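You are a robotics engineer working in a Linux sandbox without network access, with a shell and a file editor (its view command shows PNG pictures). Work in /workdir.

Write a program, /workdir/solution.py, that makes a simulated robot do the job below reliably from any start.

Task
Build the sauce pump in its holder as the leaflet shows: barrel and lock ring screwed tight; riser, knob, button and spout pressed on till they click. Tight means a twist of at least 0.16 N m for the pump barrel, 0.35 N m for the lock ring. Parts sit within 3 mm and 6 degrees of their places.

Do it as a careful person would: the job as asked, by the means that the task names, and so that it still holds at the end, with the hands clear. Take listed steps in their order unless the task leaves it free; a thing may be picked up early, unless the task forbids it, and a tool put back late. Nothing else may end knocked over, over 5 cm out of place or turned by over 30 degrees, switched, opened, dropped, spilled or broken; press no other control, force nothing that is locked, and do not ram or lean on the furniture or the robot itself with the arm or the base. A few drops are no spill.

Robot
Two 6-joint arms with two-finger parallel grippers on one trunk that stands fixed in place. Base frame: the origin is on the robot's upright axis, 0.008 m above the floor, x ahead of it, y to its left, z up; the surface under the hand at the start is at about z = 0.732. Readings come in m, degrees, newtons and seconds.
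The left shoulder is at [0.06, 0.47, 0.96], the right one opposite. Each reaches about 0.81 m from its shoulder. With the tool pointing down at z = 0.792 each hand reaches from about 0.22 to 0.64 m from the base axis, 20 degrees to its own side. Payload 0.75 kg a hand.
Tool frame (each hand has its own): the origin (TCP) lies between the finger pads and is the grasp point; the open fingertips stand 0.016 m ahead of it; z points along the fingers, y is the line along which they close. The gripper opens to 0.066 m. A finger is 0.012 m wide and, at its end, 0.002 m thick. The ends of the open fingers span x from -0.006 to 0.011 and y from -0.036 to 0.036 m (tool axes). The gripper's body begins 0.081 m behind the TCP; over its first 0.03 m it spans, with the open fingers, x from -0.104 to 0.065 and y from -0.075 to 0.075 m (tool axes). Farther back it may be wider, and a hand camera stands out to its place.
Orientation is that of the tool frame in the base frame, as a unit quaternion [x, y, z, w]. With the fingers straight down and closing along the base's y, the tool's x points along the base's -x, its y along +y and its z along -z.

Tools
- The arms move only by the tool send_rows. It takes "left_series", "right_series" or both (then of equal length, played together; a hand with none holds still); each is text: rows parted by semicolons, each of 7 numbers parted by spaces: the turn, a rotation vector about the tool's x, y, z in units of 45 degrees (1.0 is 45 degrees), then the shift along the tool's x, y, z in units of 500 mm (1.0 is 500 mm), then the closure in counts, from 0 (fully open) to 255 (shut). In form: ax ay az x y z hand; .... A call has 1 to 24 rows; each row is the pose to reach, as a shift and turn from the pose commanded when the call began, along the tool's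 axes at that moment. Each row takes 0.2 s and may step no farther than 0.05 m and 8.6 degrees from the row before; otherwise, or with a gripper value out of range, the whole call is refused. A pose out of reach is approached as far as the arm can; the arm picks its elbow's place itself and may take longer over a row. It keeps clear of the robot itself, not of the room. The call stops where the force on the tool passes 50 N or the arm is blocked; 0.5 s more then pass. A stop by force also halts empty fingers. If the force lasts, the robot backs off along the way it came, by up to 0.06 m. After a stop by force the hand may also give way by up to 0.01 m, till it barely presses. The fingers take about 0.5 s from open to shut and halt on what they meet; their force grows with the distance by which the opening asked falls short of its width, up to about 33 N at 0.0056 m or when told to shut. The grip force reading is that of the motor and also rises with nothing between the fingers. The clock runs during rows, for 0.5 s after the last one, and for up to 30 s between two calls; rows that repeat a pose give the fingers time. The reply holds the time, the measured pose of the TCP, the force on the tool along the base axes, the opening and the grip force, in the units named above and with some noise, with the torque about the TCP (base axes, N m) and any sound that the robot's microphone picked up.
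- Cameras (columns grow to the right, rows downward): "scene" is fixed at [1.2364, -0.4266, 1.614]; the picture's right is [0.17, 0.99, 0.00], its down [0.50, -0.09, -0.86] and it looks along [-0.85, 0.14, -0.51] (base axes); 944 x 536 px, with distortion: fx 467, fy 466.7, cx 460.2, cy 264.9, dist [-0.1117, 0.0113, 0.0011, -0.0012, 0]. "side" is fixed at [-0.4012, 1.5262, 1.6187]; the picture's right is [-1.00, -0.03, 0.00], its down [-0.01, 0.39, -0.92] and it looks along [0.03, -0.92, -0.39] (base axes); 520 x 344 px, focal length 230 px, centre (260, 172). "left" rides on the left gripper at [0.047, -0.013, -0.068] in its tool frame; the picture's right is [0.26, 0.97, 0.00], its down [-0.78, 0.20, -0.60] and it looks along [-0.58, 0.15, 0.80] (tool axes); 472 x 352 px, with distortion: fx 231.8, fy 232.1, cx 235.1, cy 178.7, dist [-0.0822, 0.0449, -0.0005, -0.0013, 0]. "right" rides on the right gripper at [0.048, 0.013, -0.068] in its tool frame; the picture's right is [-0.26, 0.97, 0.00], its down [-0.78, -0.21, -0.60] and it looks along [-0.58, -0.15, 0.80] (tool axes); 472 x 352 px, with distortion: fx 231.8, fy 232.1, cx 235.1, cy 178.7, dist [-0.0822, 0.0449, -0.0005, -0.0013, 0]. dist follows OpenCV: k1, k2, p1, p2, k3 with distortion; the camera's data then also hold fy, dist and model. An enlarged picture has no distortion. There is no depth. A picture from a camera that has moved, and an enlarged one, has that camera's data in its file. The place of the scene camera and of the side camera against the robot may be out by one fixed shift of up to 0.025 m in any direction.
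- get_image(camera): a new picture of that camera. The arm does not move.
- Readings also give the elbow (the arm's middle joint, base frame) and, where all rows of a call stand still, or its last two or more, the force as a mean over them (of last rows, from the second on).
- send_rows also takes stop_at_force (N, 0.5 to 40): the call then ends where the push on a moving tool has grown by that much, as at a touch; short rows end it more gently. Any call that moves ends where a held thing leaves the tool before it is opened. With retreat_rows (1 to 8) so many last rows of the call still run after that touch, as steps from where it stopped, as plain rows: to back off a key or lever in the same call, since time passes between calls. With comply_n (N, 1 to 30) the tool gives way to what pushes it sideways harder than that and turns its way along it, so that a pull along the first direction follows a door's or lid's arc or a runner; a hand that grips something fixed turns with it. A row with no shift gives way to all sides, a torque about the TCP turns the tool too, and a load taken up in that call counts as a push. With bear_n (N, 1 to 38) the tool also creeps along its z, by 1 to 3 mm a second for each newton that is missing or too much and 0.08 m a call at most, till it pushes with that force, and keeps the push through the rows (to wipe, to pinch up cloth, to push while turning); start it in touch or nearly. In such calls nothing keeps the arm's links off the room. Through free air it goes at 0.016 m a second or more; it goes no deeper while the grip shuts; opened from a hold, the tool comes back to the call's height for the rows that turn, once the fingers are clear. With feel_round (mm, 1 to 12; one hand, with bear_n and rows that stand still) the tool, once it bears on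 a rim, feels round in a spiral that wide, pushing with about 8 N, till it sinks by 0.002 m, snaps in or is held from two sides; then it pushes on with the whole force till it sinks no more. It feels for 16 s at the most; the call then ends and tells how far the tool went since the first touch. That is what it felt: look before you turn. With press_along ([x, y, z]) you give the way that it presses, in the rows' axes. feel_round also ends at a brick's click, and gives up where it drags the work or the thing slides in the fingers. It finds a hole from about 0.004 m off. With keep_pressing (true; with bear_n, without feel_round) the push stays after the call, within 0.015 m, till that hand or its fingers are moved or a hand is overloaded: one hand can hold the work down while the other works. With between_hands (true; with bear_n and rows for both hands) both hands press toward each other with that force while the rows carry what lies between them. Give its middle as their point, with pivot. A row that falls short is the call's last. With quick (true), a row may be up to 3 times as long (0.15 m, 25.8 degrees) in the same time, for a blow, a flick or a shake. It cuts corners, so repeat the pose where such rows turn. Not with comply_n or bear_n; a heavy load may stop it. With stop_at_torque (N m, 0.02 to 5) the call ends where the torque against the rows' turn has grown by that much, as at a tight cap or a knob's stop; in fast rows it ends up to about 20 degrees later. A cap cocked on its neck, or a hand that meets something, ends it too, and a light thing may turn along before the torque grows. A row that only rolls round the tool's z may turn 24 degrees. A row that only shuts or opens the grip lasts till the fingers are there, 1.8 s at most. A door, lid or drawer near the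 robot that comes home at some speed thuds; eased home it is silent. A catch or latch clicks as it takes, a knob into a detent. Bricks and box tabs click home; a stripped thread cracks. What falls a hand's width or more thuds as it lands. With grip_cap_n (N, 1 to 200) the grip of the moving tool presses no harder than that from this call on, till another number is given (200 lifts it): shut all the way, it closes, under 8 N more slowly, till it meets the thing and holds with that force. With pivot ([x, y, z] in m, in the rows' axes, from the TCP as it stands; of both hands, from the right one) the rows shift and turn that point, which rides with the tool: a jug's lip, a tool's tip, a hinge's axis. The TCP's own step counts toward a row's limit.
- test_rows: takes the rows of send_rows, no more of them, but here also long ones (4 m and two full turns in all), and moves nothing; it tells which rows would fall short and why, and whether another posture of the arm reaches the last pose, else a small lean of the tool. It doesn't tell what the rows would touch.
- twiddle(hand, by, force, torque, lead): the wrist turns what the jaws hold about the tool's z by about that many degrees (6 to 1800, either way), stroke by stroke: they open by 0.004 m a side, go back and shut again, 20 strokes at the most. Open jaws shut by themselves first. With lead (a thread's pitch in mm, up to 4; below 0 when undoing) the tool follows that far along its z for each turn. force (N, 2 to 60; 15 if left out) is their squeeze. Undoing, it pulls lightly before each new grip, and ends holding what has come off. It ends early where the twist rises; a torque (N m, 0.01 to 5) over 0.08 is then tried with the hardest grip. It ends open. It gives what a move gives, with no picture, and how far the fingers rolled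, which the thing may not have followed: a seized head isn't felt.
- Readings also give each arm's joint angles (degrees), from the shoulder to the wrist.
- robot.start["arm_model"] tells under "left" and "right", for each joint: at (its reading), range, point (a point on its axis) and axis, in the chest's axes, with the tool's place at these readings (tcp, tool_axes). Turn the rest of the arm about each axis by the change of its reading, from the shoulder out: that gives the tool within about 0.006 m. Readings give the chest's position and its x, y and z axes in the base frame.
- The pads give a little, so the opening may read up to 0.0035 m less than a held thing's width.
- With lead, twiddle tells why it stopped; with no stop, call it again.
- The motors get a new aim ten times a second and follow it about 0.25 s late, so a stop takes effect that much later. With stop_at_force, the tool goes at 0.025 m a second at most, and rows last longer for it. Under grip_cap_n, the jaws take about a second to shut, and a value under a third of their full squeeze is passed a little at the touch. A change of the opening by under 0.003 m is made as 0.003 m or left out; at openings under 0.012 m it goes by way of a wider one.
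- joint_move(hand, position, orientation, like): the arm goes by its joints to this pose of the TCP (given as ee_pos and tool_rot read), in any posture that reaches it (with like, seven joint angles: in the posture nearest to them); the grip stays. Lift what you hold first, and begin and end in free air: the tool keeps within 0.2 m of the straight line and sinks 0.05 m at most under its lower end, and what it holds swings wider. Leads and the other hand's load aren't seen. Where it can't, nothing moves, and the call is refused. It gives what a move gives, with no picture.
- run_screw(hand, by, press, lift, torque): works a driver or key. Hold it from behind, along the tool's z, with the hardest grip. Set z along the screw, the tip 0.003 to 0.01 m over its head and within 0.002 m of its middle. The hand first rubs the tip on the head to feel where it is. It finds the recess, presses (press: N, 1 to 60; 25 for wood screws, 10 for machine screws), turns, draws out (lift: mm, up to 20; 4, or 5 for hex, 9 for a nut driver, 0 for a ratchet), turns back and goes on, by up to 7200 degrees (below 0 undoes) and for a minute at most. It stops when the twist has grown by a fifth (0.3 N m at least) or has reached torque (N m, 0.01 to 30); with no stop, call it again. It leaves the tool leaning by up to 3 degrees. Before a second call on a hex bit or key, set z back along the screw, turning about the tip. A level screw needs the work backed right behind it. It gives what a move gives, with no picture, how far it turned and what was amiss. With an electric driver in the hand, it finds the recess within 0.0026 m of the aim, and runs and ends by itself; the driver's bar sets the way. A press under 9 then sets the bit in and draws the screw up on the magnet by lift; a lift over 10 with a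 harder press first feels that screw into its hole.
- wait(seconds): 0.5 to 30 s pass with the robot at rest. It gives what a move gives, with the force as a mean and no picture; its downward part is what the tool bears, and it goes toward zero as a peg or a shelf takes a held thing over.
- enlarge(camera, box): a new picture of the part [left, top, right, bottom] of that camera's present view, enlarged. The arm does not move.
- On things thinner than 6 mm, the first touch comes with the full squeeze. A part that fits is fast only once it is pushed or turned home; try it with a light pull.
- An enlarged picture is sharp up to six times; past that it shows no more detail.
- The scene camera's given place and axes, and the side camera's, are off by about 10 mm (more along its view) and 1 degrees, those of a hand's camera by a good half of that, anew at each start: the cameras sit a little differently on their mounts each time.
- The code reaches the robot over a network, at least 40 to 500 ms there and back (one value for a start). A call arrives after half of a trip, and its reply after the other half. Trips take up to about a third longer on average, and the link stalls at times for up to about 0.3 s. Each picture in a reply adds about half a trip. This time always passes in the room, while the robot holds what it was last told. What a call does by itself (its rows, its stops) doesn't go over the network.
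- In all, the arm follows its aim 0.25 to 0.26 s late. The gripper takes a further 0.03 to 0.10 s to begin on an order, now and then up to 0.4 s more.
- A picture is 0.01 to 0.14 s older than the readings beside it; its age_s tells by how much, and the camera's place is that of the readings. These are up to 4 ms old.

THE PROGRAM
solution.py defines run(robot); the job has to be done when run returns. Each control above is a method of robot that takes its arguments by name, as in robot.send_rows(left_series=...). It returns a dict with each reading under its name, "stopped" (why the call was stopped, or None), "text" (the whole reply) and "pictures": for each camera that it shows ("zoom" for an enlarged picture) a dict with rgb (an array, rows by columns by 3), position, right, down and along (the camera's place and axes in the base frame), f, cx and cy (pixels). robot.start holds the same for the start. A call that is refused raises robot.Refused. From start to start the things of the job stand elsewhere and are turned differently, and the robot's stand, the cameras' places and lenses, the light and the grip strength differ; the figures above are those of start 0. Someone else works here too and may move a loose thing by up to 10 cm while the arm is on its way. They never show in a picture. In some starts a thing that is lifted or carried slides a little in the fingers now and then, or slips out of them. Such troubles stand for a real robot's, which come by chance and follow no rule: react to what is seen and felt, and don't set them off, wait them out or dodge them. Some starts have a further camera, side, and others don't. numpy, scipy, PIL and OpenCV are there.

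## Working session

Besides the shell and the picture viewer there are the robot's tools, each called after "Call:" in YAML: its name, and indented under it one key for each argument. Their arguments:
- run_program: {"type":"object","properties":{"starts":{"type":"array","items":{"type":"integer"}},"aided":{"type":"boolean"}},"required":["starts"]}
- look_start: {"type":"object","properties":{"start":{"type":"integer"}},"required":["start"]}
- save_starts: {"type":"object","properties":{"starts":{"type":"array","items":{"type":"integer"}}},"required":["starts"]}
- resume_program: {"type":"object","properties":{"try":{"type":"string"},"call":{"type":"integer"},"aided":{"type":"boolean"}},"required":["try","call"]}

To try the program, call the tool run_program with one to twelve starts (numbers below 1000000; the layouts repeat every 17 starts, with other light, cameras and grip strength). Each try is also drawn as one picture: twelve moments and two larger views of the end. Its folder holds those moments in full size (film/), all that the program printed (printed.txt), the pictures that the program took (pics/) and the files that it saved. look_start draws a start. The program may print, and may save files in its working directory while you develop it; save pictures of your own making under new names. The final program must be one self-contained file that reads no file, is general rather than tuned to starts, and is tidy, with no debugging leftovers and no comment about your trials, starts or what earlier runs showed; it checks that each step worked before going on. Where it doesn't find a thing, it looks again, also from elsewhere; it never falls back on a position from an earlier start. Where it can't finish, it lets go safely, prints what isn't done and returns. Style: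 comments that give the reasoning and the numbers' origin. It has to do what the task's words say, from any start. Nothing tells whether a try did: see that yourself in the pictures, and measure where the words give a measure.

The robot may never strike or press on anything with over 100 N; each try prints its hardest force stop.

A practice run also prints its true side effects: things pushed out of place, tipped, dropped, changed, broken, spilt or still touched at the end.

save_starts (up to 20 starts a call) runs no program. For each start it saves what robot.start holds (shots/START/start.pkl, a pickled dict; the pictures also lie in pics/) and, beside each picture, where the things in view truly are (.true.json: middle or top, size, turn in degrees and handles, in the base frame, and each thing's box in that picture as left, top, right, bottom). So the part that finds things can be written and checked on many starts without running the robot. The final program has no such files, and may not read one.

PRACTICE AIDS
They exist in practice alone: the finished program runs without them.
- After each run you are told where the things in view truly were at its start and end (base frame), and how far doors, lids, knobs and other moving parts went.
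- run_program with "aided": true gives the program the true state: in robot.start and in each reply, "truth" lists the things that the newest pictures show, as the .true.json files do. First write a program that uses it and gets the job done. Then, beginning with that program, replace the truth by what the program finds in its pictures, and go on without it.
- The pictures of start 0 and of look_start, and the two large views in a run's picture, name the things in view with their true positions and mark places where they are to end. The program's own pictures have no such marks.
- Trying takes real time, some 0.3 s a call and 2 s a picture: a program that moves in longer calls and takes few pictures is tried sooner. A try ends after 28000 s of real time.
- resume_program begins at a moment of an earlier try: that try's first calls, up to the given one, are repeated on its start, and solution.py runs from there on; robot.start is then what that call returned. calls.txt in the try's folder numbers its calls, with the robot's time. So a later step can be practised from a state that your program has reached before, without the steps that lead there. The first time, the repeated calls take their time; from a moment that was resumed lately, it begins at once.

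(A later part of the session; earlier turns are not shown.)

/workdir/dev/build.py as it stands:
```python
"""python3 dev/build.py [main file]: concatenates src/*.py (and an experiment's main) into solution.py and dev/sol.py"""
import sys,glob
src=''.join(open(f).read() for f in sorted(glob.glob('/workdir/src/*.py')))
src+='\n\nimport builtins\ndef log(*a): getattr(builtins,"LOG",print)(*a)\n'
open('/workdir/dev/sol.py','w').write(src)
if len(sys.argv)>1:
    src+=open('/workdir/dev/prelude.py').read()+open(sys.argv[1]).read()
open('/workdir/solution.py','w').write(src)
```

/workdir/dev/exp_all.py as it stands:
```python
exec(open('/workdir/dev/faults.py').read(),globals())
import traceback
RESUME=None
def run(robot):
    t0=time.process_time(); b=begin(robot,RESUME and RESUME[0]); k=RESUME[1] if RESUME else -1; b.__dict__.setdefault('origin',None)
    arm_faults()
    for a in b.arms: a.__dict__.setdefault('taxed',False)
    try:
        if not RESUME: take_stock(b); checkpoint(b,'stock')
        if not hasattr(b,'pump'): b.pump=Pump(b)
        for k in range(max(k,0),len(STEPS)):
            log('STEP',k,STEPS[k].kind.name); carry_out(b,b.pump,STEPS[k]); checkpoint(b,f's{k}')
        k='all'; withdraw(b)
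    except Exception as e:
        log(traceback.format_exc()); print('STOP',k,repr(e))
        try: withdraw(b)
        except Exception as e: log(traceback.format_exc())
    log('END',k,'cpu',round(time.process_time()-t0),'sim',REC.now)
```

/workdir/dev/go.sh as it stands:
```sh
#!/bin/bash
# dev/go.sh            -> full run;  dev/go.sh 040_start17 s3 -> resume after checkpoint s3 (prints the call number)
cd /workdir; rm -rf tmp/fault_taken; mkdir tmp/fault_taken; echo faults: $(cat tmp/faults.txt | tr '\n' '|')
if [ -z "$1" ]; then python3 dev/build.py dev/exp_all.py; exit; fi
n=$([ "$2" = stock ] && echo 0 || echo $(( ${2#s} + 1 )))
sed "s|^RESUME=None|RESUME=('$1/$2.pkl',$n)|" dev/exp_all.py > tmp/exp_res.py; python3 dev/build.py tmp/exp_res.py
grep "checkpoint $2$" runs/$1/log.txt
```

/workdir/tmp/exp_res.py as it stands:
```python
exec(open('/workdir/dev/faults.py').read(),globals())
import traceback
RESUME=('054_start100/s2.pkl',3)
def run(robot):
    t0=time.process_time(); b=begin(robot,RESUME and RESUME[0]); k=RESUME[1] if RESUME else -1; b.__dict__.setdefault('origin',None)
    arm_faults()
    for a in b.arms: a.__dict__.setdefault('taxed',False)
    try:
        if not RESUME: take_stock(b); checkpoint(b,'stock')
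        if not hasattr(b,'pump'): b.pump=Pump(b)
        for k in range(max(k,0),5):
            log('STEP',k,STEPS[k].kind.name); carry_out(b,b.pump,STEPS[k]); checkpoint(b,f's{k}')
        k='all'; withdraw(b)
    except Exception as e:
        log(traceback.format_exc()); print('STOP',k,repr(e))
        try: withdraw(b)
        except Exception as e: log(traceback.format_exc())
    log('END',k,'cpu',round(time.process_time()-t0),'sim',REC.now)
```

View /workdir/tmp/a.png

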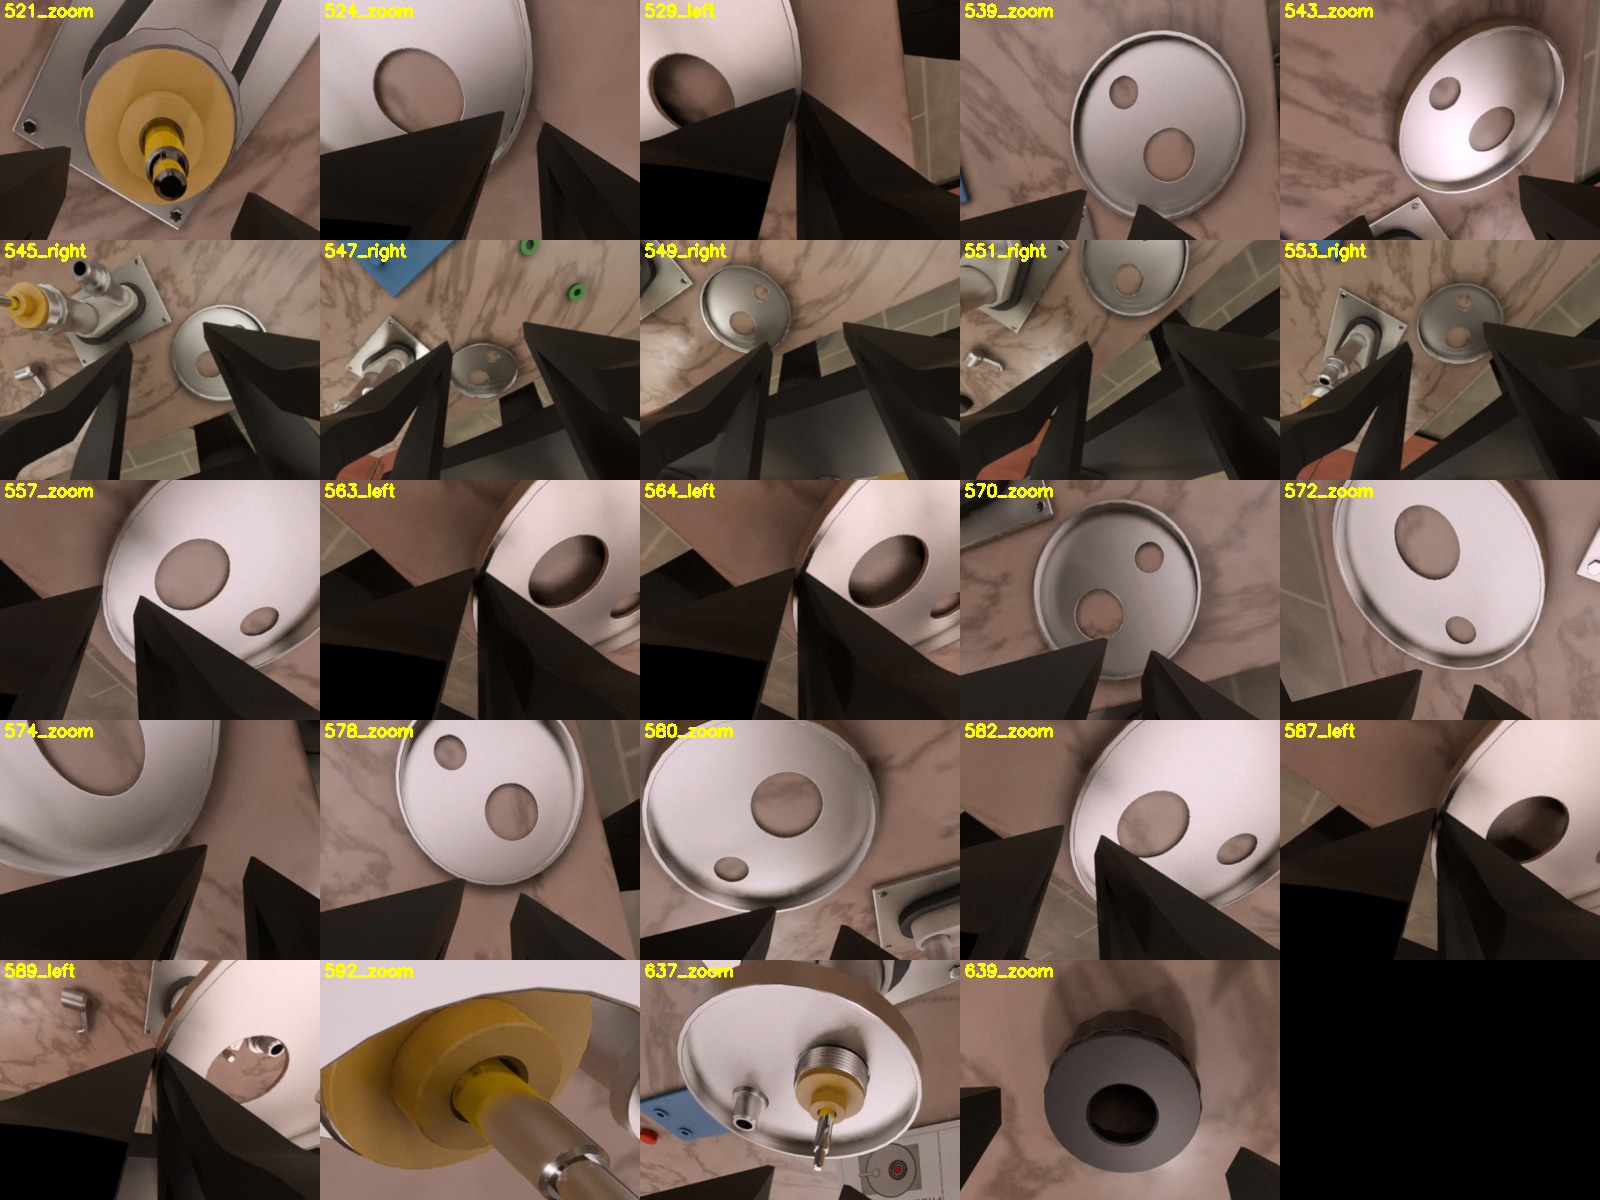

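```bash
cd /workdir && cat src/b_arm.py src/m_handle.py
```

```text
# ---------------------------------------------------------------- arms

# Link lengths and joint ranges as in robot.start["arm_model"], whose third joint is a dummy.
JOINTS = [0, 1, 3, 4, 5, 6]
UPPER_ARM = np.array([0.06, 0.0, 0.30])
FOREARM, HAND = 0.30, 0.1997
# The ranges are narrowed to stay clear of the stretched elbow and the straight wrist.
LOWEST = np.radians([-120, -70, 24, -110, 10, -173])
HIGHEST = np.radians([120, 69.7, 165, 110, 122, 173])
FULL_GAP = 0.066
STIFFNESS = np.array([150, 290, 370, 80, 135, 18])  # N m a radian, measured against the fixed holder
EASE = (0.5, 0.33, 0.22, 0.16, 0.12, 0.09, 0.06, 0.03, 0)
HEAVY = 1.3  # kg m: from this moment on the shoulder's motor lifts only slowly, and from about 1.45 not at all


def levers(q):
    """How far out from the shoulder the elbow, the wrist and the TCP are."""
    _, shoulder, elbow, forearm, wrist, _ = np.moveaxis(q, -1, 0)
    out, up = np.sin(shoulder + elbow), np.cos(shoulder + elbow)
    return np.cumsum([UPPER_ARM[0] * np.cos(shoulder) + UPPER_ARM[2] * np.sin(shoulder), FOREARM * out,
                      HAND * (np.cos(wrist) * out + np.sin(wrist) * np.cos(forearm) * up)], axis=0)


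def burden(q, load):
    """The moment on the shoulder, with the arm's own mass lumped at these three points."""
    return np.tensordot([0.8, 1.0, 0.45 + load], levers(q), 1)


def dragged(run):
    """The signed share of its drag that each joint has built up in turning so far one way. A bending elbow takes longest."""
    return np.clip(run / np.radians([0.15, 0.15, 1.5 if run[2] < 0 else 0.3, 0.15, 0.15, 0.15]), -1, 1)


class Arm:
    """One arm. Poses and joints given to it are true ones: its calibration turns them into the motors' terms."""

    def __init__(self, robot, name):
        self.robot, self.name = robot, name
        self.side = 1 if name == "left" else -1
        self.shoulder = np.array([0.06, 0.47 * self.side, 0.96])
        self.gain, self.offset = np.ones(6), np.zeros(6)
        self.closure = self.snaps = self.load = 0
        self.taxed = False  # whether the shoulder has been at its limit with the present load
        self.read(robot.start)
        self.aim, self.doubt, self.stickiness = self.motors.copy(), np.full(6, 8.0), np.ones(6)
        self.given_mount = inverse(self.forward(self.motors)) @ given_place(robot.start["pictures"][name])
        self.mount = self.given_mount
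        self.lens = robot.start["pictures"][name]

    def chain(self, q):
        """The tool's pose, and a point on each joint's axis and its direction. The left arm mirrors the right."""
        s = -self.side
        r = rot([0, 0, s * q[0]])
        axes = [s * UP, r[:, 1], r[:, 1]]
        r = r @ rot([0, q[1], 0])
        elbow = self.shoulder + r @ UPPER_ARM
        r = r @ rot([0, q[2] - np.pi / 2, 0])
        wrist = elbow + FOREARM * r[:, 0]
        axes.append(s * r[:, 0])
        r = r @ rot([s * q[3], 0, 0])
        axes.append(r[:, 1])
        r = r @ rot([0, q[4], 0])
        axes.append(s * r[:, 0])
        r = r @ rot([s * q[5], 0, 0])
        tool = pose(np.column_stack([-r[:, 2], r[:, 1], r[:, 0]]), wrist + HAND * r[:, 0])
        return tool, np.array([self.shoulder, self.shoulder, elbow, wrist, wrist, wrist]), np.array(axes)

    def forward(self, q):
        return self.chain(q)[0]

    def solve(self, tools):
        """Joints (elbow up, wrist bent down) for one pose or a stack of them, and whether the arm can take them."""
        tools = np.asarray(tools)
        reach = tools[..., :3, 3] - HAND * tools[..., :3, 2] - self.shoulder
        heading = np.arctan2(reach[..., 1], reach[..., 0])
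        out, span = np.hypot(reach[..., 0], reach[..., 1]), np.linalg.norm(reach, axis=-1)
        upper, crank = length(UPPER_ARM), np.arctan2(UPPER_ARM[0], UPPER_ARM[2])
        bend = np.arccos(np.clip((span ** 2 - upper ** 2 - FOREARM ** 2) / (2 * upper * FOREARM), -1, 1))
        rise = np.arctan2(FOREARM * np.sin(bend), upper + FOREARM * np.cos(bend))
        q1, q2 = np.arctan2(out, reach[..., 2]) - rise - crank, bend + crank
        pitch = q1 + q2 - np.pi / 2
        along = np.stack([np.cos(heading) * np.cos(pitch), np.sin(heading) * np.cos(pitch), -np.sin(pitch)], -1)
        across = np.stack([-np.sin(heading), np.cos(heading), 0 * heading], -1)
        normal = np.cross(along, across)
        x, y, z = (tools[..., :3, k] for k in range(3))
        q3 = np.arctan2((z * across).sum(-1), -(z * normal).sum(-1))
        q4 = np.arccos(np.clip((z * along).sum(-1), -1, 1))
        q5 = np.arctan2((y * along).sum(-1), -(x * along).sum(-1))
        s = -self.side
        q = np.stack([s * heading, q1, q2, s * q3, q4, s * q5], -1)
        return q, self.clear_of_body(tools) & (self.overshoot(q) < 0)

    def clear_of_body(self, tools):
        """The robot keeps the hands this far from the platform that it stands on, and from the shoulder's post."""
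        x, y, z = np.moveaxis(tools[..., :3, :3] @ HAND_CORNERS.T + tools[..., :3, 3:], -2, 0)
        return (((x > 0.21) | (z > 0.845)) & (np.hypot(x - self.shoulder[0], y - self.shoulder[1]) > 0.1)).all(-1)

    def overshoot(self, q):
        """How far a posture lies beyond the joints' ranges."""
        return np.maximum(self.actual(LOWEST) - q, q - self.actual(HIGHEST)).max(-1)

    def reaches(self, tools):
        return bool(np.all(self.solve(tools)[1]))

    def postures(self, tools):
        """Joints for poses that were planned to be in range, and may since have shifted a little."""
        q = self.solve(tools)[0]
        if np.any(self.overshoot(q) > np.radians(5)):
            raise Trouble("the arm does not reach there")
        return q

    def inward(self, point):
        return unit((self.shoulder - point) * [1, 1, 0])

    def actual(self, motors):
        return motors * self.gain + self.offset

    def as_read(self, q):
        return (np.asarray(q) - self.offset) / self.gain

    @property
    def q(self):
        return self.actual(self.motors)

    @property
    def tool(self):
        return self.forward(self.q)

    def read(self, reply):
        """Take in a reply. The joints read to 0.1 degrees only, so the TCP's place (0.1 mm) sharpens them."""
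        self.reply = reply
        coarse = np.radians(np.array(reply[self.name + "_joint angles"])[JOINTS])
        tool, points, axes = self.chain(coarse)
        lever = np.cross(axes, tool[:3, 3] - points).T
        miss = np.array(reply[self.name + "_ee_pos"]) - tool[:3, 3]
        self.motors = coarse + lever.T @ np.linalg.solve(lever @ lever.T + 0.02 * np.eye(3), miss)
        self.gap = reply[self.name + "_finger_gap"]
        self.force = np.array(reply[self.name + "_ft_force"])
        self.moment = np.array(reply[self.name + "_moment"])
        self.snaps += any(sound in str(reply.get("heard")) for sound in ("snap", "click"))

    def friction(self, q):
        """How far each joint sags beyond its aim, and how far friction makes it drag behind.

        Measured on both arms. The shoulder's figures grow with the wrist's distance and with the load.
        """
        reach = levers(q) @ [0, 1, 1.05 * self.load]
        return (np.radians([0, 2.4 * reach + 0.13, 0.4 + 0.55 * self.load, 0, 0, 0]),
                np.radians([0.16, 1.2 * reach + 0.52, 0.35, 0.17, 0.2, 0.2]) * self.stickiness)

    def steps(self, start, end):
        """Aims from start to end, halved until each is within what a row may step."""
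        shift, turn = distance(self.forward(start), self.forward(end))
        if shift < 0.048 and turn < 8.3:
            return [end]
        return self.steps(start, (start + end) / 2) + self.steps((start + end) / 2, end)

    def send(self, aims):
        """Play aims as rows."""
        rows = [row for start, end in zip([self.aim, *aims], aims) for row in self.steps(start, end)]
        for first in range(0, len(rows), 24):
            origin, text = inverse(self.forward(self.aim)), []
            for aim in rows[first:first + 24]:
                step = origin @ self.forward(aim)
                numbers = np.r_[np.degrees(rotvec(step[:3, :3])) / 45, step[:3, 3] / 0.5]
                text.append(" ".join(f"{n:.5f}" for n in numbers) + f" {self.closure}")
            self.aim = aim
            self.read(self.robot.send_rows(**{self.name + "_series": ";".join(text)}))
            self.taxed = self.labours() or self.taxed and self.load > 0
            if self.reply["stopped"]:
                self.aim, self.doubt = self.motors.copy(), np.full(6, 8.0)
                if "left the tool" in self.reply["stopped"]:
                    raise Lost("it slipped out of the fingers")
                raise Trouble("the arm met something")
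            if "out of reach" in self.reply["text"]:
                self.aim, self.doubt = self.motors - self.friction(self.motors)[0], np.full(6, 8.0)
                raise Trouble("the arm does not reach there")

    def labours(self):
        """Whether a heavy load makes the shoulder trail its aim by more than friction explains."""
        return self.load > 0.1 and (self.motors - self.aim - sum(self.friction(self.motors)))[1] > np.radians(0.8)

    def spared(self, path, point=(0, 0, 0)):
        """The path with the other joints making a taxed shoulder's small moves. The tool tilts a little about a point for it."""
        path = np.array(path)
        if self.taxed and np.abs(path[:, 1] - self.q[1]).max() < np.radians(3.5):
            for q in path:
                tool, joints, axes = self.chain(q)
                effects = np.hstack([np.cross(axes, apply(tool, point) - joints), 0.01 * axes])
                others = np.linalg.lstsq(np.delete(effects, 1, 0).T, effects[1], rcond=None)[0]
                q += np.insert(others, 1, -1) * (q[1] - self.q[1])
        return path

    def lead(self, path):
        """Aims that take the joints through postures against their friction, and how far each last turns one way."""
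        aims, last, run = [], self.motors, np.zeros(6)
        for q in self.as_read(path):
            sag, drag = self.friction(q)
            step = np.where(np.abs(q - last) > np.radians(0.03), q - last, 0)
            last, run = last + step, np.where(step * run < 0, 0, run) + step
            aims.append(q - sag + drag * dragged(run))
        return aims, run

    def paced(self, path):
        """The path in steps that the shoulder keeps up with; if it falls far behind, the robot stops as if blocked."""
        result = [self.q]
        for q in path:
            pace = np.radians(0.15 if self.taxed else max(18 * (HEAVY - burden(q, self.load)), 0.35))
            result.extend(np.linspace(result[-1], q, int(max(result[-1][1] - q[1], 0) / pace) + 2)[1:])
        return result[1:]

    def follow(self, path, ease=False):
        """Go through postures in free air."""
        path = self.paced(path)
        aims, run = self.lead(path)
        step = path[-1] - (path[-2] if len(path) > 1 else self.q)
        # Ending in tiny steps halves the scatter. After a fast end the wrist needs a little longer to arrive.
        tail = EASE if ease else [0] * int(min(1 + np.degrees(np.abs(step).max()) / 2, 3))
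        self.send(aims[:-1] + [aims[-1] - share * step for share in tail])
        if not self.labours():
            self.learn(dragged(run), np.abs(np.degrees(run)) > ([0.6, 0.04, 0.04, 0.6, 0.6, 0.6] if ease else 0.6))

    def bear(self, tools, force, point=(0, 0, 0)):
        """Go through poses in touch with the work, pushing a point of the tool down.

        Each joint is wound up by its own share of the load. Aiming lower instead would also push the work sideways.
        """
        path = self.spared(self.postures(tools), point)
        aims = self.lead(path)[0]
        for aim, q in zip(aims, path):
            tool, joints, axes = self.chain(q)
            torques = -force * np.cross(axes, apply(tool, point) - joints)[:, 2]
            if force:
                sag, drag = self.friction(q)
                aim[1] = self.as_read(q)[1] - sag[1] + drag[1]
            aim += torques / STIFFNESS
        self.send(aims)

    def learn(self, ways, moved):
        """Correct the aim and the friction: a joint that was just moved one way trails by exactly its drag."""
        sag, drag = self.friction(self.motors)
        lead = self.motors - sag - self.aim
        miss = np.where(moved, lead + ways * drag, lead - np.clip(lead, -drag, drag))
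        gain = self.doubt / (self.doubt + 1)
        self.aim = self.aim + gain * miss
        self.stickiness = np.clip(self.stickiness * (1 - 0.15 * (1 - gain) * moved * ways * miss / drag), 0.5, 1.6)
        self.doubt = np.where(moved, self.doubt * (1 - gain) + 0.25, self.doubt)

    def line(self, start, goal, step=0.03):
        shift, turn = distance(start, goal)
        count = int(max(shift / step, turn / 7)) + 1
        return self.postures([between(start, goal, (k + 1) / count) for k in range(count)])

    def arc(self, start, goal, step=0.04):
        """Postures from start to goal with all joints turning evenly, which never leaves their ranges."""
        coarse = [self.forward(start + (goal - start) * k / 8) for k in range(9)]
        shift, turn = np.max([distance(a, b) for a, b in zip(coarse, coarse[1:])], axis=0) * 8
        count = int(max(shift / step, turn / 7.5)) + 1
        return np.array([start + (goal - start) * (k + 1) / count for k in range(count)])

    def move(self, goal, step=0.03):
        self.follow(self.line(self.tool, goal, step))

    def settle(self, goal, way, tolerance, point=(0, 0, 0), tries=5):
        """Come to a pose along a way, and come again while a point of the tool misses by more than tolerance.

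        Each move lands about a millimetre off by chance, and a small correction would not overcome the friction.
        """
        path = self.line(self.tool, goal, 5 * MM)
        for _ in range(tries):
            self.follow(self.spared(path, point), True)
            miss = apply(self.tool, point) - apply(goal, point)
            log("  settle", miss / MM, "taxed" * bool(self.taxed))
            if length(miss - 0.5 * (miss @ way) * way) < tolerance:
                return
            if length(miss) > 8 * MM and self.force[2] > 12:
                break
            path, tolerance = self.solve([shifted(goal, -back * MM * way) for back in (12, 12, 7, 3, 0)])[0], 1.15 * tolerance
        if length(miss) > 8 * MM:
            raise Trouble("the hand does not get there")

    def want_gap(self, gap):
        self.closure = int(round(255 * (1 - np.clip(gap / FULL_GAP, 0, 1))))

    def set_gap(self, gap):
        self.want_gap(gap)
        self.send([self.aim])

    def picture(self):
        return View(self.robot.get_image(camera=self.name)["pictures"][self.name], self)

    def close_up(self, points, margin=1.15):
        """An enlarged picture that just holds these points, or a plain one if they are spread widely."""
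        plain = View(self.lens, self, self.motors)
        pixels, size = plain.project(points), np.array(plain.rgb.shape[1::-1])
        low, high = np.clip(pixels.min(0), 0, size), np.clip(pixels.max(0), 0, size)
        half = size / 2 * max(margin * np.max((high - low) / size), 1 / 6)
        if half[0] > 0.42 * size[0]:
            return self.picture()
        middle = np.clip((low + high) / 2, half, size - half)
        box = [int(round(n)) for n in np.r_[middle - half, middle + half]]
        return View(self.robot.enlarge(camera=self.name, box=box)["pictures"]["zoom"], self)


# ---------------------------------------------------------------- handling parts

SHUT = 0.5 * MM  # what the gap reads at the most with nothing between the pads
PLAY = (4, 0.8, 4, 2, 9, 2)  # a held part gives way along the pads, and turns about the line between them


def fit_in_hand(bench, grips, spread):
    """The likeliest grip near these in the held part's newest picture, and the share of the part's lines that are met."""
    thing, view = bench.held, bench.held.views[-1]
    shape, view = (SPRING_ENVELOPE, outlined(view, thing.middle)) if thing.kind is SPRING else (thing.shape, view)
    places = [place for grip in grips for place in thing.kind.rolls(view.tool @ grip, 36 if len(grips) == 1 else 0)]
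    place, share = likeliest(shape, places, [view], spread, view.tool, bench.hiders(thing))
    return share, inverse(view.tool) @ thing.kind.like(place, view.tool @ bench.grip)


def slips(bench):
    """The grips that the held part may have swung and slid to without leaving the pads."""
    down = unit(-bench.working.tool[2, :3] * [1, 0, 1])
    pads = np.array([[PAD_X, bench.working.gap / 2, z] for z in np.linspace(-TIP_Z, TIP_Z, 5)])
    grips = [turned(shifted(bench.grip, slide * MM * down), rot_y(swing), pads[3])
             for slide in (0, 12, 24, -12) for swing in sorted(range(-60, 61, 15), key=abs)]
    return [grip for grip in grips if bench.held.shape.depth(apply(inverse(grip), pads)).min() < 6 * MM] or grips[:1]


def measure_grip(bench):
    """See how the held part lies in the fingers, where it may have slid or swung round."""
    def close_look(grip):
        thing.place, thing.views = arm.tool @ grip, []
        bench.snap(arm, thing)
        near, wider = (fit_in_hand(bench, [grip], spread) for spread in ((1.2, 0.8, 1.2, 1.5, 2.5, 1.5), PLAY))
        return wider if wider[0] > near[0] + 0.03 else near

    arm, thing = bench.working, bench.held
    if arm.gap < SHUT:
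        raise Lost("it is no longer in the fingers")
    share, grip = close_look(bench.grip)
    # Some of a long part's lines are met however it lies, so only a match as good as at the pick proves its pose.
    if share < max(FOUND, 0.9 * thing.clarity * (thing.kind is not SPRING)):
        bench.snap(arm, thing, 30 * MM)
        other = fit_in_hand(bench, slips(bench), PLAY)[1]
        log(" wide", round(share, 2), round(thing.kind.apart(other, grip) / MM, 1))
        if thing.kind.apart(other, grip) > 3 * MM:
            its_share, other = close_look(other)
            share, grip = (its_share, other) if its_share > share + 0.03 else (share, grip)
    log(" in hand", round(share, 2), fmt(grip @ inverse(bench.grip)), arm.gap, true(thing.kind.name), apply(arm.tool @ grip, thing.shape.middle).round(3).tolist())
    if share > 0.7 * FOUND:
        bench.grip = grip
    elif not holds(arm, bench.width):
        raise Lost("it is no longer in the fingers")
    thing.place = arm.tool @ bench.grip


def has_shifted(bench):
    """Measure the grip again, and tell whether it has changed by more than the measurement's scatter."""
    before = bench.grip
    measure_grip(bench)
    return bench.held.kind.apart(before, bench.grip) > 3 * MM


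def check_grip(bench):
    """Look whether a rim has pushed the held part round. The old grip is kept, so that the hand backs straight out."""
    before = bench.grip
    changed, bench.grip = has_shifted(bench), before
    if changed:
        raise Trouble("it has shifted in the fingers")


def holds(arm, width):
    """Whether the fingers have shut on something of this width. The pads give by up to 3.5 mm."""
    return max(width - 4.5 * MM, SHUT) < arm.gap < width + 1.5 * MM


def take(bench, thing, hold, lift):
    """Pick a part up, unless a last look shows that it lies too far off for this hold."""
    arm, planned = hold.arm, thing.place
    bench.travel(arm, arm.postures(drawn_back(hold.tool, 40 * MM)), hold.gap)
    bench.snap(arm, thing)
    thing.clarity = bench.measure(thing, (3, 3, 0.8, 1, 1, 3), 1)
    log(" hover", round(thing.clarity, 2), fmt(inverse(planned) @ thing.place))
    if thing.clarity < FOUND:
        raise Lost("it is no longer there")
    if thing.kind.apart(planned, thing.place) > 5 * MM:
        return
    tool = thing.place @ inverse(planned) @ hold.tool
    arm.settle(tool, tool[:3, 2], 1.6 * MM)
    # The closing fingers centre the part between them.
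    grip = shifted(inverse(arm.tool) @ thing.place, [0, -(inverse(arm.tool) @ tool)[1, 3], 0])
    arm.set_gap(0)
    log(" gap", arm.gap, round(hold.width, 4))
    if not holds(arm, hold.width):
        raise Lost("the fingers missed it")
    bench.held, bench.grip, bench.width, bench.origin = thing, grip, hold.width, thing.place
    arm.load, start = thing.kind.bulk.mass, arm.tool
    # What is too heavy to lift so far out is given more time, and then drawn nearer.
    for pull in (0, 0, 0.03, 0.06, 0.09):
        arm.move(shifted(start, lift * UP + pull * arm.inward(start[:3, 3])), 10 * MM)
        if arm.tool[2, 3] - start[2, 3] > 0.4 * lift or not arm.taxed:
            break
    measure_grip(bench)


def height_over(bench, place):
    return (bench.working.tool @ bench.grip)[2, 3] - place[2, 3]


def steer(bench, place, poses, force=0):
    """Take the held part through poses over a place, pressing it down. Returns the height that it gets to."""
    bench.working.bear(poses @ inverse(bench.grip), force, bench.grip[:3, 3])
    trace(bench, place)
    # The valve block tips out of its holder if the pump is pushed aside.
    if length((bench.working.tool @ bench.grip - place)[:2, 3]) > 6 * MM:
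        raise Trouble("it is pushed aside")
    return height_over(bench, place)


def glide(bench, place, heights, force=0):
    return steer(bench, place, [shifted(place, height * UP) for height in heights], force)


def sink(bench, place, lowest):
    """Lower the held part over a place until it rests, or is down to lowest. Returns its height.

    The arm gives by 1 mm for 2 N, so a step of 4 mm that is blocked presses lightly and shows as a lag.
    Sticking joints also lag for a step or two, but then hardly any force is read.
    """
    height, stalls = height_over(bench, place), 0
    while height > lowest and stalls < (2 if bench.working.force[2] > 4 else 4):
        step = 2 * MM if stalls else min(4 * MM, height - lowest + 2 * MM)
        before, height = height, glide(bench, place, height - step * np.array([0.4, 0.7, 0.85, 0.94, 0.98, 1]), 2 * stalls)
        stalls = stalls + 1 if before - height < 0.8 * MM else 0
    trace()
    return height


def sunflower(k):
    """Points that cover a disc evenly, from its middle outward."""
    return rot_z(137.5 * k) @ [0.5 * MM * np.sqrt(k), 0, 0]


def rock(bench, place, home):
    """Walk a part down a rod that it grips, by rocking it. Under a plain push the soft arm would lunge as it frees.

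    Where it stalls above the height home it is pressed harder, and a little aside in case it rests on a rim.
    """
    height, force, stalls = height_over(bench, place), 6, 0
    axis = bench.working.inward(place[:3, 3])
    while height > 1.5 * MM and force < 24:
        here = shifted(place, height * UP + sunflower(2 * stalls))
        poses = [turned(here, rot(axis * np.radians(tilt)), apply(here, bench.held.shape.middle))
                 for tilt in (-4, 0, 4, 0) * 4 + (0,)]
        before, height = height, steer(bench, place, poses, force)
        force, stalls = (force + 2, stalls + 1) if before - height < 0.8 * MM else (max(force - 1, 5), 0)
        if before - height > 6 * MM or stalls > 1 and height < home:
            break
    trace()
    if force >= 24:
        raise Trouble("it sticks on the rod")


def peck(bench, place, rim):
    """Find the opening for a part that rests on a rim at this height. Returns the place where it went in.

    It is lifted and set down on point after point: sliding it would drag the loose parts along.
    """
    arm, bias, depth = bench.working, np.zeros(3), 3.5 * MM
    for count, offset in enumerate(map(sunflower, range(18))):
        if count % 5 == 3:
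            check_grip(bench)
        spot = shifted(place, offset - bias)
        if glide(bench, spot, rim + np.r_[MM * np.array([4, 6, 6, 4, 2.5, 1.5, 0.7]), np.linspace(0, -depth, 6)]) < rim - 1.5 * MM:
            trace()
            return spot
        bias[:2] += 0.35 * ((arm.tool @ bench.grip)[:3, 3] - place[:3, 3] - offset)[:2]
        # It is to be set down with 3 to 7 N.
        depth = np.clip(depth + 0.7 * MM * np.sign(arm.force[2].clip(3, 7) - arm.force[2]), 3.5 * MM, 7 * MM)
    trace()
    raise Trouble("it does not go in")


def feed(bench, place, lowest, home, rubbing):
    """Lower the held part into a place, past all rims. Returns the line it took.

    Below the height rubbing it grips the rod. It is in once it rests below the height home.
    """
    spot = place
    for _ in range(10):
        height = sink(bench, spot, lowest)
        if height < rubbing:
            rock(bench, place, home)
        if height < home:
            return spot
        if height >= rubbing:
            spot = peck(bench, place, height)
    raise Trouble("it does not go in")


def stir(bench, place):
    """Swivel the lid on the barrel. Its small hole may hang on the riser's shoulder unfelt, as it tips in the fingers."""
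    for height in (4 * MM, 1 * MM):
        steer(bench, place, [shifted(place, height * UP) @ pose(rot_z(2.5 * np.sin(phase)), [1.2 * MM * np.cos(phase), 0, 0])
                             for phase in np.radians(range(0, 720, 36))] + [shifted(place, height * UP)] * 2)
    sink(bench, place, -1 * MM)


def back_off(arm, points):
    """Draw the hand back along its fingers until they are well clear of these points, as far as the arm can."""
    goal = None
    for by in np.arange(20, 91, 10) * MM:
        if not arm.reaches(drawn_back(arm.tool, by)):
            break
        goal = drawn_back(arm.tool, by)
        if by > 35 * MM and hand_clearance(apply(inverse(goal), points), arm.gap)[0] > 15 * MM:
            break
    if goal is not None:
        arm.move(goal, 8 * MM)


def let_go(bench, opening):
    arm, thing = bench.working, bench.held
    arm.load = 0
    arm.bear([arm.tool] * 2, 0)
    thing.place, thing.views, bench.held = arm.tool @ bench.grip, [], None
    arm.set_gap(bench.width + opening)
    back_off(arm, thing.skin)


def hover(bench, place, height):
    """Carry the held part to this height over a place. Returns False if it has slid so that the hold is no good."""
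    arm = bench.working
    bench.travel(arm, arm.postures(shifted(place, height * UP) @ inverse(bench.grip)))
    return not has_shifted(bench)


def put_down(bench, hold):
    """Put the held part on the table, unless it has slid so that the hold is no good. Returns whether it did."""
    thing, place = bench.held, hold.tool @ bench.grip
    if hover(bench, place, hold.stop.lift):
        if sink(bench, place, -3 * MM) > 6 * MM:
            bench.working.move(shifted(bench.working.tool, 20 * MM * UP), 10 * MM)
            bench.shunned.append(place[:2, 3])
            raise Trouble("it does not come down to the table")
        let_go(bench, hold.stop.opening)
        thing.place = thing.kind.like(hold.stop.rest.place)
    return not bench.held


def bring(bench, thing, goal, aside=False):
    """Get a part to hover over the goal, by way of stopovers if need be, and return its pose at the goal.

    With aside, get it only to a stopover.
    """
    for _ in range(12):
        hold = next_hold(bench, thing, goal, aside)
        log("hold", hold.arm.name, "lean", round(angle_between(hold.tool[:3, 2], -UP)), hold.tool[:3, 3], "pick" if not bench.held else "goal" if hold.stop is goal else "put", np.degrees(hold.arm.solve(hold.tool)[0]).round())
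        if not bench.held:
            # What is stuck part way into the pump has to be lifted straight out.
            offset = goal.place[:3, 3] + goal.lift * UP - thing.place[:3, 3]
            take(bench, thing, hold, max(30 * MM, offset[2] * (length(offset[:2]) < 10 * MM)))
        elif hold.stop is goal:
            place = hold.tool @ bench.grip
            if hover(bench, place, goal.lift):
                return place
        elif put_down(bench, hold) and aside:
            return thing.place
    raise Trouble("it keeps shifting")


def free_hand(bench):
    """Open the fingers a little and draw them back from whatever they are at."""
    arm, bench.held = bench.working, None
    arm.load = 0
    arm.bear([arm.tool] * 2, 0)
    if arm.closure == 255:
        arm.set_gap(arm.gap + OPENING)
    back_off(arm, bench.obstacles())
```

```bash
cd /workdir && cmp solution.py tmp/solution_064.py && cp -r src tmp/src_064 && dev/go.sh && wc -l solution.py
```

```text
faults:
2737 solution.py
```

Call:
run_program:
  starts: [175,177,181,166]
  aided: true

```text
start 175: the program ran to its end; ended at 1184 s after 491 calls; force stops 0; side effects: sp lid is still touched; picture: runs/067_start175/film.png
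truly, at the start (base frame, m): valve block middle [0.586, 0.272, 0.759], turned -100.0 degrees; valve ball middle [0.524, 0.05, 0.755], turned 45.0 degrees; valve ball middle [0.558, -0.12, 0.758], turned 167.0 degrees; return spring middle [0.347, 0.145, 0.764], turned 123.0 degrees; piston middle [0.623, 0.168, 0.795], turned 170.0 degrees; rod guide middle [0.3, 0.222, 0.754], turned -91.0 degrees; pump lid middle [0.371, -0.107, 0.749], turned -71.0 degrees; portion ring middle [0.38, -0.285, 0.746], turned 13.0 degrees; portion ring middle [0.479, -0.255, 0.746], turned -152.0 degrees; pump barrel middle [0.307, 0.324, 0.767], turned 146.0 degrees; riser pipe middle [0.6, -0.047, 0.762], turned 35.0 degrees; lock ring middle [0.453, 0.463, 0.753], turned 114.0 degrees; pump knob middle [0.473, -0.408, 0.753], turned -5.0 degrees; colour button middle [0.599, -0.317, 0.749], turned -90.0 degrees; spout middle [0.569, 0.141, 0.757], turned 104.0 degrees; drying board middle [0.591, -0.162, 0.753], turned -94.0 degrees
truly, at the end (base frame, m): valve block middle [0.481, 0.066, 0.764], turned -90.0 degrees; rod guide middle [0.481, 0.094, 0.872], turned 177.0 degrees; pump lid middle [0.338, -0.041, 0.833], turned -67.0 degrees; portion ring middle [0.38, -0.285, 0.746], turned 13.0 degrees; portion ring middle [0.479, -0.255, 0.746], turned -152.0 degrees; pump barrel middle [0.481, 0.094, 0.819], turned 61.0 degrees; riser pipe middle [0.481, 0.028, 0.823], turned -77.0 degrees; lock ring middle [0.453, 0.463, 0.753], turned 114.0 degrees; pump knob middle [0.473, -0.408, 0.753], turned -5.0 degrees; colour button middle [0.599, -0.317, 0.749], turned -90.0 degrees; spout middle [0.441, 0.264, 0.751], turned 172.0 degrees; ham rose middle [0.392, -0.577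, 0.754], turned -107.0 degrees; drying board middle [0.59, -0.162, 0.753], turned -94.0 degrees; ham rose middle [0.457, -0.575, 0.754], turned 108.0 degrees; ham dish middle [0.457, -0.578, 0.749], turned -90.0 degrees; artichoke quarter middle [0.392, -0.706, 0.752], turned -99.0 degrees
pump lid: the arm met something
pump lid: the arm met something
pump lid: the arm met something
pump lid: the arm met something
pump lid: the arm met something
pump lid: the arm met something
pump lid: the arm met something
STOP 8 Trouble('the arm met something')

start 177: the program ran to its end; ended at 2182 s after 902 calls; force stops 0; side effects: none; picture: runs/067_start177/film.png
truly, at the start (base frame, m): valve block middle [0.348, 0.148, 0.751], turned -64.0 degrees; valve ball middle [0.369, -0.04, 0.742], turned -123.0 degrees; return spring middle [0.412, 0.45, 0.756], turned 103.0 degrees; piston middle [0.58, 0.239, 0.787], turned -44.0 degrees; rod guide middle [0.333, 0.335, 0.746], turned 128.0 degrees; pump lid middle [0.383, -0.145, 0.741], turned -95.0 degrees; portion ring middle [0.37, -0.255, 0.738], turned -135.0 degrees; portion ring middle [0.391, 0.017, 0.738], turned 172.0 degrees; pump barrel middle [0.447, 0.342, 0.759], turned 76.0 degrees; riser pipe middle [0.332, -0.397, 0.749], turned 0.0 degrees; lock ring middle [0.628, -0.022, 0.745], turned 142.0 degrees; pump knob middle [0.548, -0.386, 0.745], turned -97.0 degrees; colour button middle [0.678, -0.162, 0.742], turned 121.0 degrees; spout middle [0.279, -0.297, 0.744], turned -10.0 degrees; drying board middle [0.54, -0.23, 0.745], turned -95.0 degrees
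truly, at the end (base frame, m): valve block middle [0.491, 0.04, 0.756], turned -96.0 degrees; valve ball middle [0.487, 0.002, 0.759], turned 140.0 degrees; return spring middle [0.495, 0.068, 0.783], turned -142.0 degrees; piston middle [0.494, 0.068, 0.859], turned -165.0 degrees; rod guide middle [0.494, 0.068, 0.864], turned 51.0 degrees; pump lid middle [0.492, 0.047, 0.853], turned -97.0 degrees; portion ring middle [0.494, 0.068, 0.89], turned 55.0 degrees; pump barrel middle [0.494, 0.068, 0.812], turned -159.0 degrees; riser pipe middle [0.487, 0.003, 0.816], turned -97.0 degrees; lock ring middle [0.494, 0.068, 0.86], turned 91.0 degrees; pump knob middle [0.494, 0.068, 0.913], turned 18.0 degrees; colour button middle [0.494, 0.068, 0.927], turned 114.0 degrees; spout middle [0.485, -0.019, 0.87], turned -97.0 degrees; ham rose middle [0.34, -0.592, 0.746], turned -113.0 degrees; ham rose middle [0.405, -0.596, 0.746], turned 102.0 degrees; ham dish middle [0.405, -0.599, 0.741], turned -95.0 degrees

start 181: the program ran to its end; ended at 1922 s after 894 calls; force stops 0; side effects: none; picture: runs/067_start181/film.png
truly, at the start (base frame, m): valve block middle [0.352, -0.082, 0.749], turned -169.0 degrees; valve ball middle [0.331, -0.46, 0.74], turned 151.0 degrees; return spring middle [0.491, 0.13, 0.755], turned 71.0 degrees; piston middle [0.587, 0.004, 0.785], turned -140.0 degrees; rod guide middle [0.41, 0.164, 0.744], turned 19.0 degrees; pump lid middle [0.395, -0.317, 0.739], turned -139.0 degrees; portion ring middle [0.44, -0.607, 0.737], turned 170.0 degrees; pump barrel middle [0.451, 0.0, 0.758], turned 92.0 degrees; riser pipe middle [0.352, -0.543, 0.747], turned -6.0 degrees; lock ring middle [0.519,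 0.24, 0.743], turned 43.0 degrees; pump knob middle [0.639, -0.153, 0.744], turned 115.0 degrees; spout middle [0.516, -0.682, 0.742], turned -174.0 degrees; drying board middle [0.601, -0.436, 0.743], turned -87.0 degrees
truly, at the end (base frame, m): valve block middle [0.513, -0.176, 0.754], turned -89.0 degrees; return spring middle [0.512, -0.148, 0.782], turned -114.0 degrees; piston middle [0.512, -0.148, 0.857], turned 136.0 degrees; rod guide middle [0.512, -0.148, 0.863], turned -127.0 degrees; pump lid middle [0.513, -0.17, 0.852], turned -90.0 degrees; pump barrel middle [0.512, -0.148, 0.81], turned 135.0 degrees; riser pipe middle [0.514, -0.214, 0.814], turned -72.0 degrees; lock ring middle [0.512, -0.148, 0.859], turned 99.0 degrees; pump knob middle [0.512, -0.148, 0.911], turned 20.0 degrees; spout middle [0.514, -0.236, 0.868], turned -89.0 degrees
pump lid: it has shifted in the fingers
portion ring: the fingers missed it

start 166: the program ran to its end; ended at 2675 s after 1114 calls; force stops 0; side effects: none; picture: runs/067_start166/film.png
truly, at the start (base frame, m): valve block middle [0.452, 0.2, 0.751], turned -169.0 degrees; valve ball middle [0.425, -0.382, 0.742], turned 129.0 degrees; valve ball middle [0.578, -0.154, 0.742], turned -141.0 degrees; return spring middle [0.594, 0.105, 0.757], turned 54.0 degrees; piston middle [0.411, 0.401, 0.787], turned -79.0 degrees; rod guide middle [0.4, 0.307, 0.746], turned 29.0 degrees; pump lid middle [0.398, -0.226, 0.741], turned -102.0 degrees; portion ring middle [0.311, -0.104, 0.739], turned -99.0 degrees; portion ring middle [0.366, -0.429, 0.739], turned -78.0 degrees; pump barrel middle [0.649, 0.274, 0.759], turned 9.0 degrees; riser pipe middle [0.363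, -0.027, 0.749], turned -10.0 degrees; lock ring middle [0.628, -0.047, 0.745], turned 125.0 degrees; pump knob middle [0.274, -0.348, 0.746], turned 116.0 degrees; colour button middle [0.372, -0.506, 0.742], turned 109.0 degrees; spout middle [0.58, -0.263, 0.752], turned -76.0 degrees; drying board middle [0.559, -0.297, 0.745], turned -84.0 degrees
truly, at the end (base frame, m): valve block middle [0.494, -0.022, 0.756], turned -96.0 degrees; return spring middle [0.496, 0.007, 0.784], turned -19.0 degrees; piston middle [0.497, 0.007, 0.859], turned 119.0 degrees; rod guide middle [0.497, 0.007, 0.864], turned -70.0 degrees; pump lid middle [0.494, -0.015, 0.853], turned -96.0 degrees; portion ring middle [0.497, 0.007, 0.881], turned -166.0 degrees; pump barrel middle [0.496, 0.006, 0.812], turned 102.0 degrees; riser pipe middle [0.49, -0.06, 0.816], turned -109.0 degrees; lock ring middle [0.496, 0.006, 0.86], turned 103.0 degrees; pump knob middle [0.497, 0.007, 0.913], turned -114.0 degrees; colour button middle [0.497, 0.007, 0.927], turned 92.0 degrees; spout middle [0.488, -0.081, 0.87], turned -95.0 degrees; ham rose middle [0.353, -0.657, 0.746], turned -112.0 degrees; ham rose middle [0.418, -0.66, 0.746], turned 103.0 degrees; ham dish middle [0.417, -0.663, 0.741], turned -95.0 degrees; ham rose middle [0.482, -0.665, 0.746], turned -85.0 degrees
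pump lid: it does not show at its place
```

```bash
cd /workdir; tail -45 runs/067_start175/log.txt | cut -c1-420; cat tmp/t2.py; ls runs/067_start175
```

```text
    place = bring(bench, thing, goal)
  File "solution.py", line 2180, in bring
    if hover(bench, place, goal.lift):
       ~~~~~^^^^^^^^^^^^^^^^^^^^^^^^^
  File "<string>", line 21, in hover
  File "solution.py", line 2149, in hover
    bench.travel(arm, arm.postures(shifted(place, height * UP) @ inverse(bench.grip)))
    ~~~~~~~~~~~~^^^^^^^^^^^^^^^^^^^^^^^^^^^^^^^^^^^^^^^^^^^^^^^^^^^^^^^^^^^^^^^^^^^^^^
  File "solution.py", line 1436, in travel
    arm.follow(arm.spared(rest if gap is not None else up + rest))
    ~~~~~~~~~~^^^^^^^^^^^^^^^^^^^^^^^^^^^^^^^^^^^^^^^^^^^^^^^^^^^^
  File "solution.py", line 328, in follow
    self.send(aims[:-1] + [aims[-1] - share * step for share in tail])
    ~~~~~~~~~^^^^^^^^^^^^^^^^^^^^^^^^^^^^^^^^^^^^^^^^^^^^^^^^^^^^^^^^^
  File "solution.py", line 283, in send
    raise Trouble("the arm met something")
<run_path>.Trouble: the arm met something

During handling of the above exception, another exception occurred:

Traceback (most recent call last):
  File "solution.py", line 2735, in run
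    try: withdraw(b)
         ~~~~~~~~^^^
  File "solution.py", line 2659, in withdraw
    put_down(bench, min(choices, key=lambda hold: hold.cost + crowding(points, hold)))
    ~~~~~~~~^^^^^^^^^^^^^^^^^^^^^^^^^^^^^^^^^^^^^^^^^^^^^^^^^^^^^^^^^^^^^^^^^^^^^^^^^^
  File "solution.py", line 2156, in put_down
    if hover(bench, place, hold.stop.lift):
       ~~~~~^^^^^^^^^^^^^^^^^^^^^^^^^^^^^^
  File "<string>", line 21, in hover
  File "solution.py", line 2149, in hover
    bench.travel(arm, arm.postures(shifted(place, height * UP) @ inverse(bench.grip)))
    ~~~~~~~~~~~~^^^^^^^^^^^^^^^^^^^^^^^^^^^^^^^^^^^^^^^^^^^^^^^^^^^^^^^^^^^^^^^^^^^^^^
  File "solution.py", line 1436, in travel
    arm.follow(arm.spared(rest if gap is not None else up + rest))
    ~~~~~~~~~~^^^^^^^^^^^^^^^^^^^^^^^^^^^^^^^^^^^^^^^^^^^^^^^^^^^^
  File "solution.py", line 328, in follow
    self.send(aims[:-1] + [aims[-1] - share * step for share in tail])
    ~~~~~~~~~^^^^^^^^^^^^^^^^^^^^^^^^^^^^^^^^^^^^^^^^^^^^^^^^^^^^^^^^^
  File "solution.py", line 283, in send
    raise Trouble("the arm met something")
<run_path>.Trouble: the arm met something

[491] END 8 cpu 170 sim 1184.1
import pickle,sys,numpy as np
run=sys.argv[1]; side=sys.argv[2]
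L=[]
with open(f'runs/{run}/log.pkl','rb') as f:
    while True:
        try: n,kw,r=pickle.load(f)
        except Exception: break
        if n!='note': r.pop('pictures',None); L.append((n,kw,r))
for rng in sys.argv[3:]:
  a,z=map(int,rng.split('-'))
  for k in range(a,z+1):
    n,kw,r=L[k]
    if n=='send_rows': print(k,len(list(kw.values())[0].split(';')),r[side+'_ee_pos'],r[side+'_ft_force'],r[side+'_finger_gap'],r[side+'_joint angles'],r['stopped'],r['time_s'])
  print()
calls.txt
film
film.png
log.pkl
log.txt
pics
printed.txt
s0.pkl
s1.pkl
s2.pkl
s3.pkl
s4.pkl
s5.pkl
s6.pkl
s7.pkl
solution.py
stock.pkl
```

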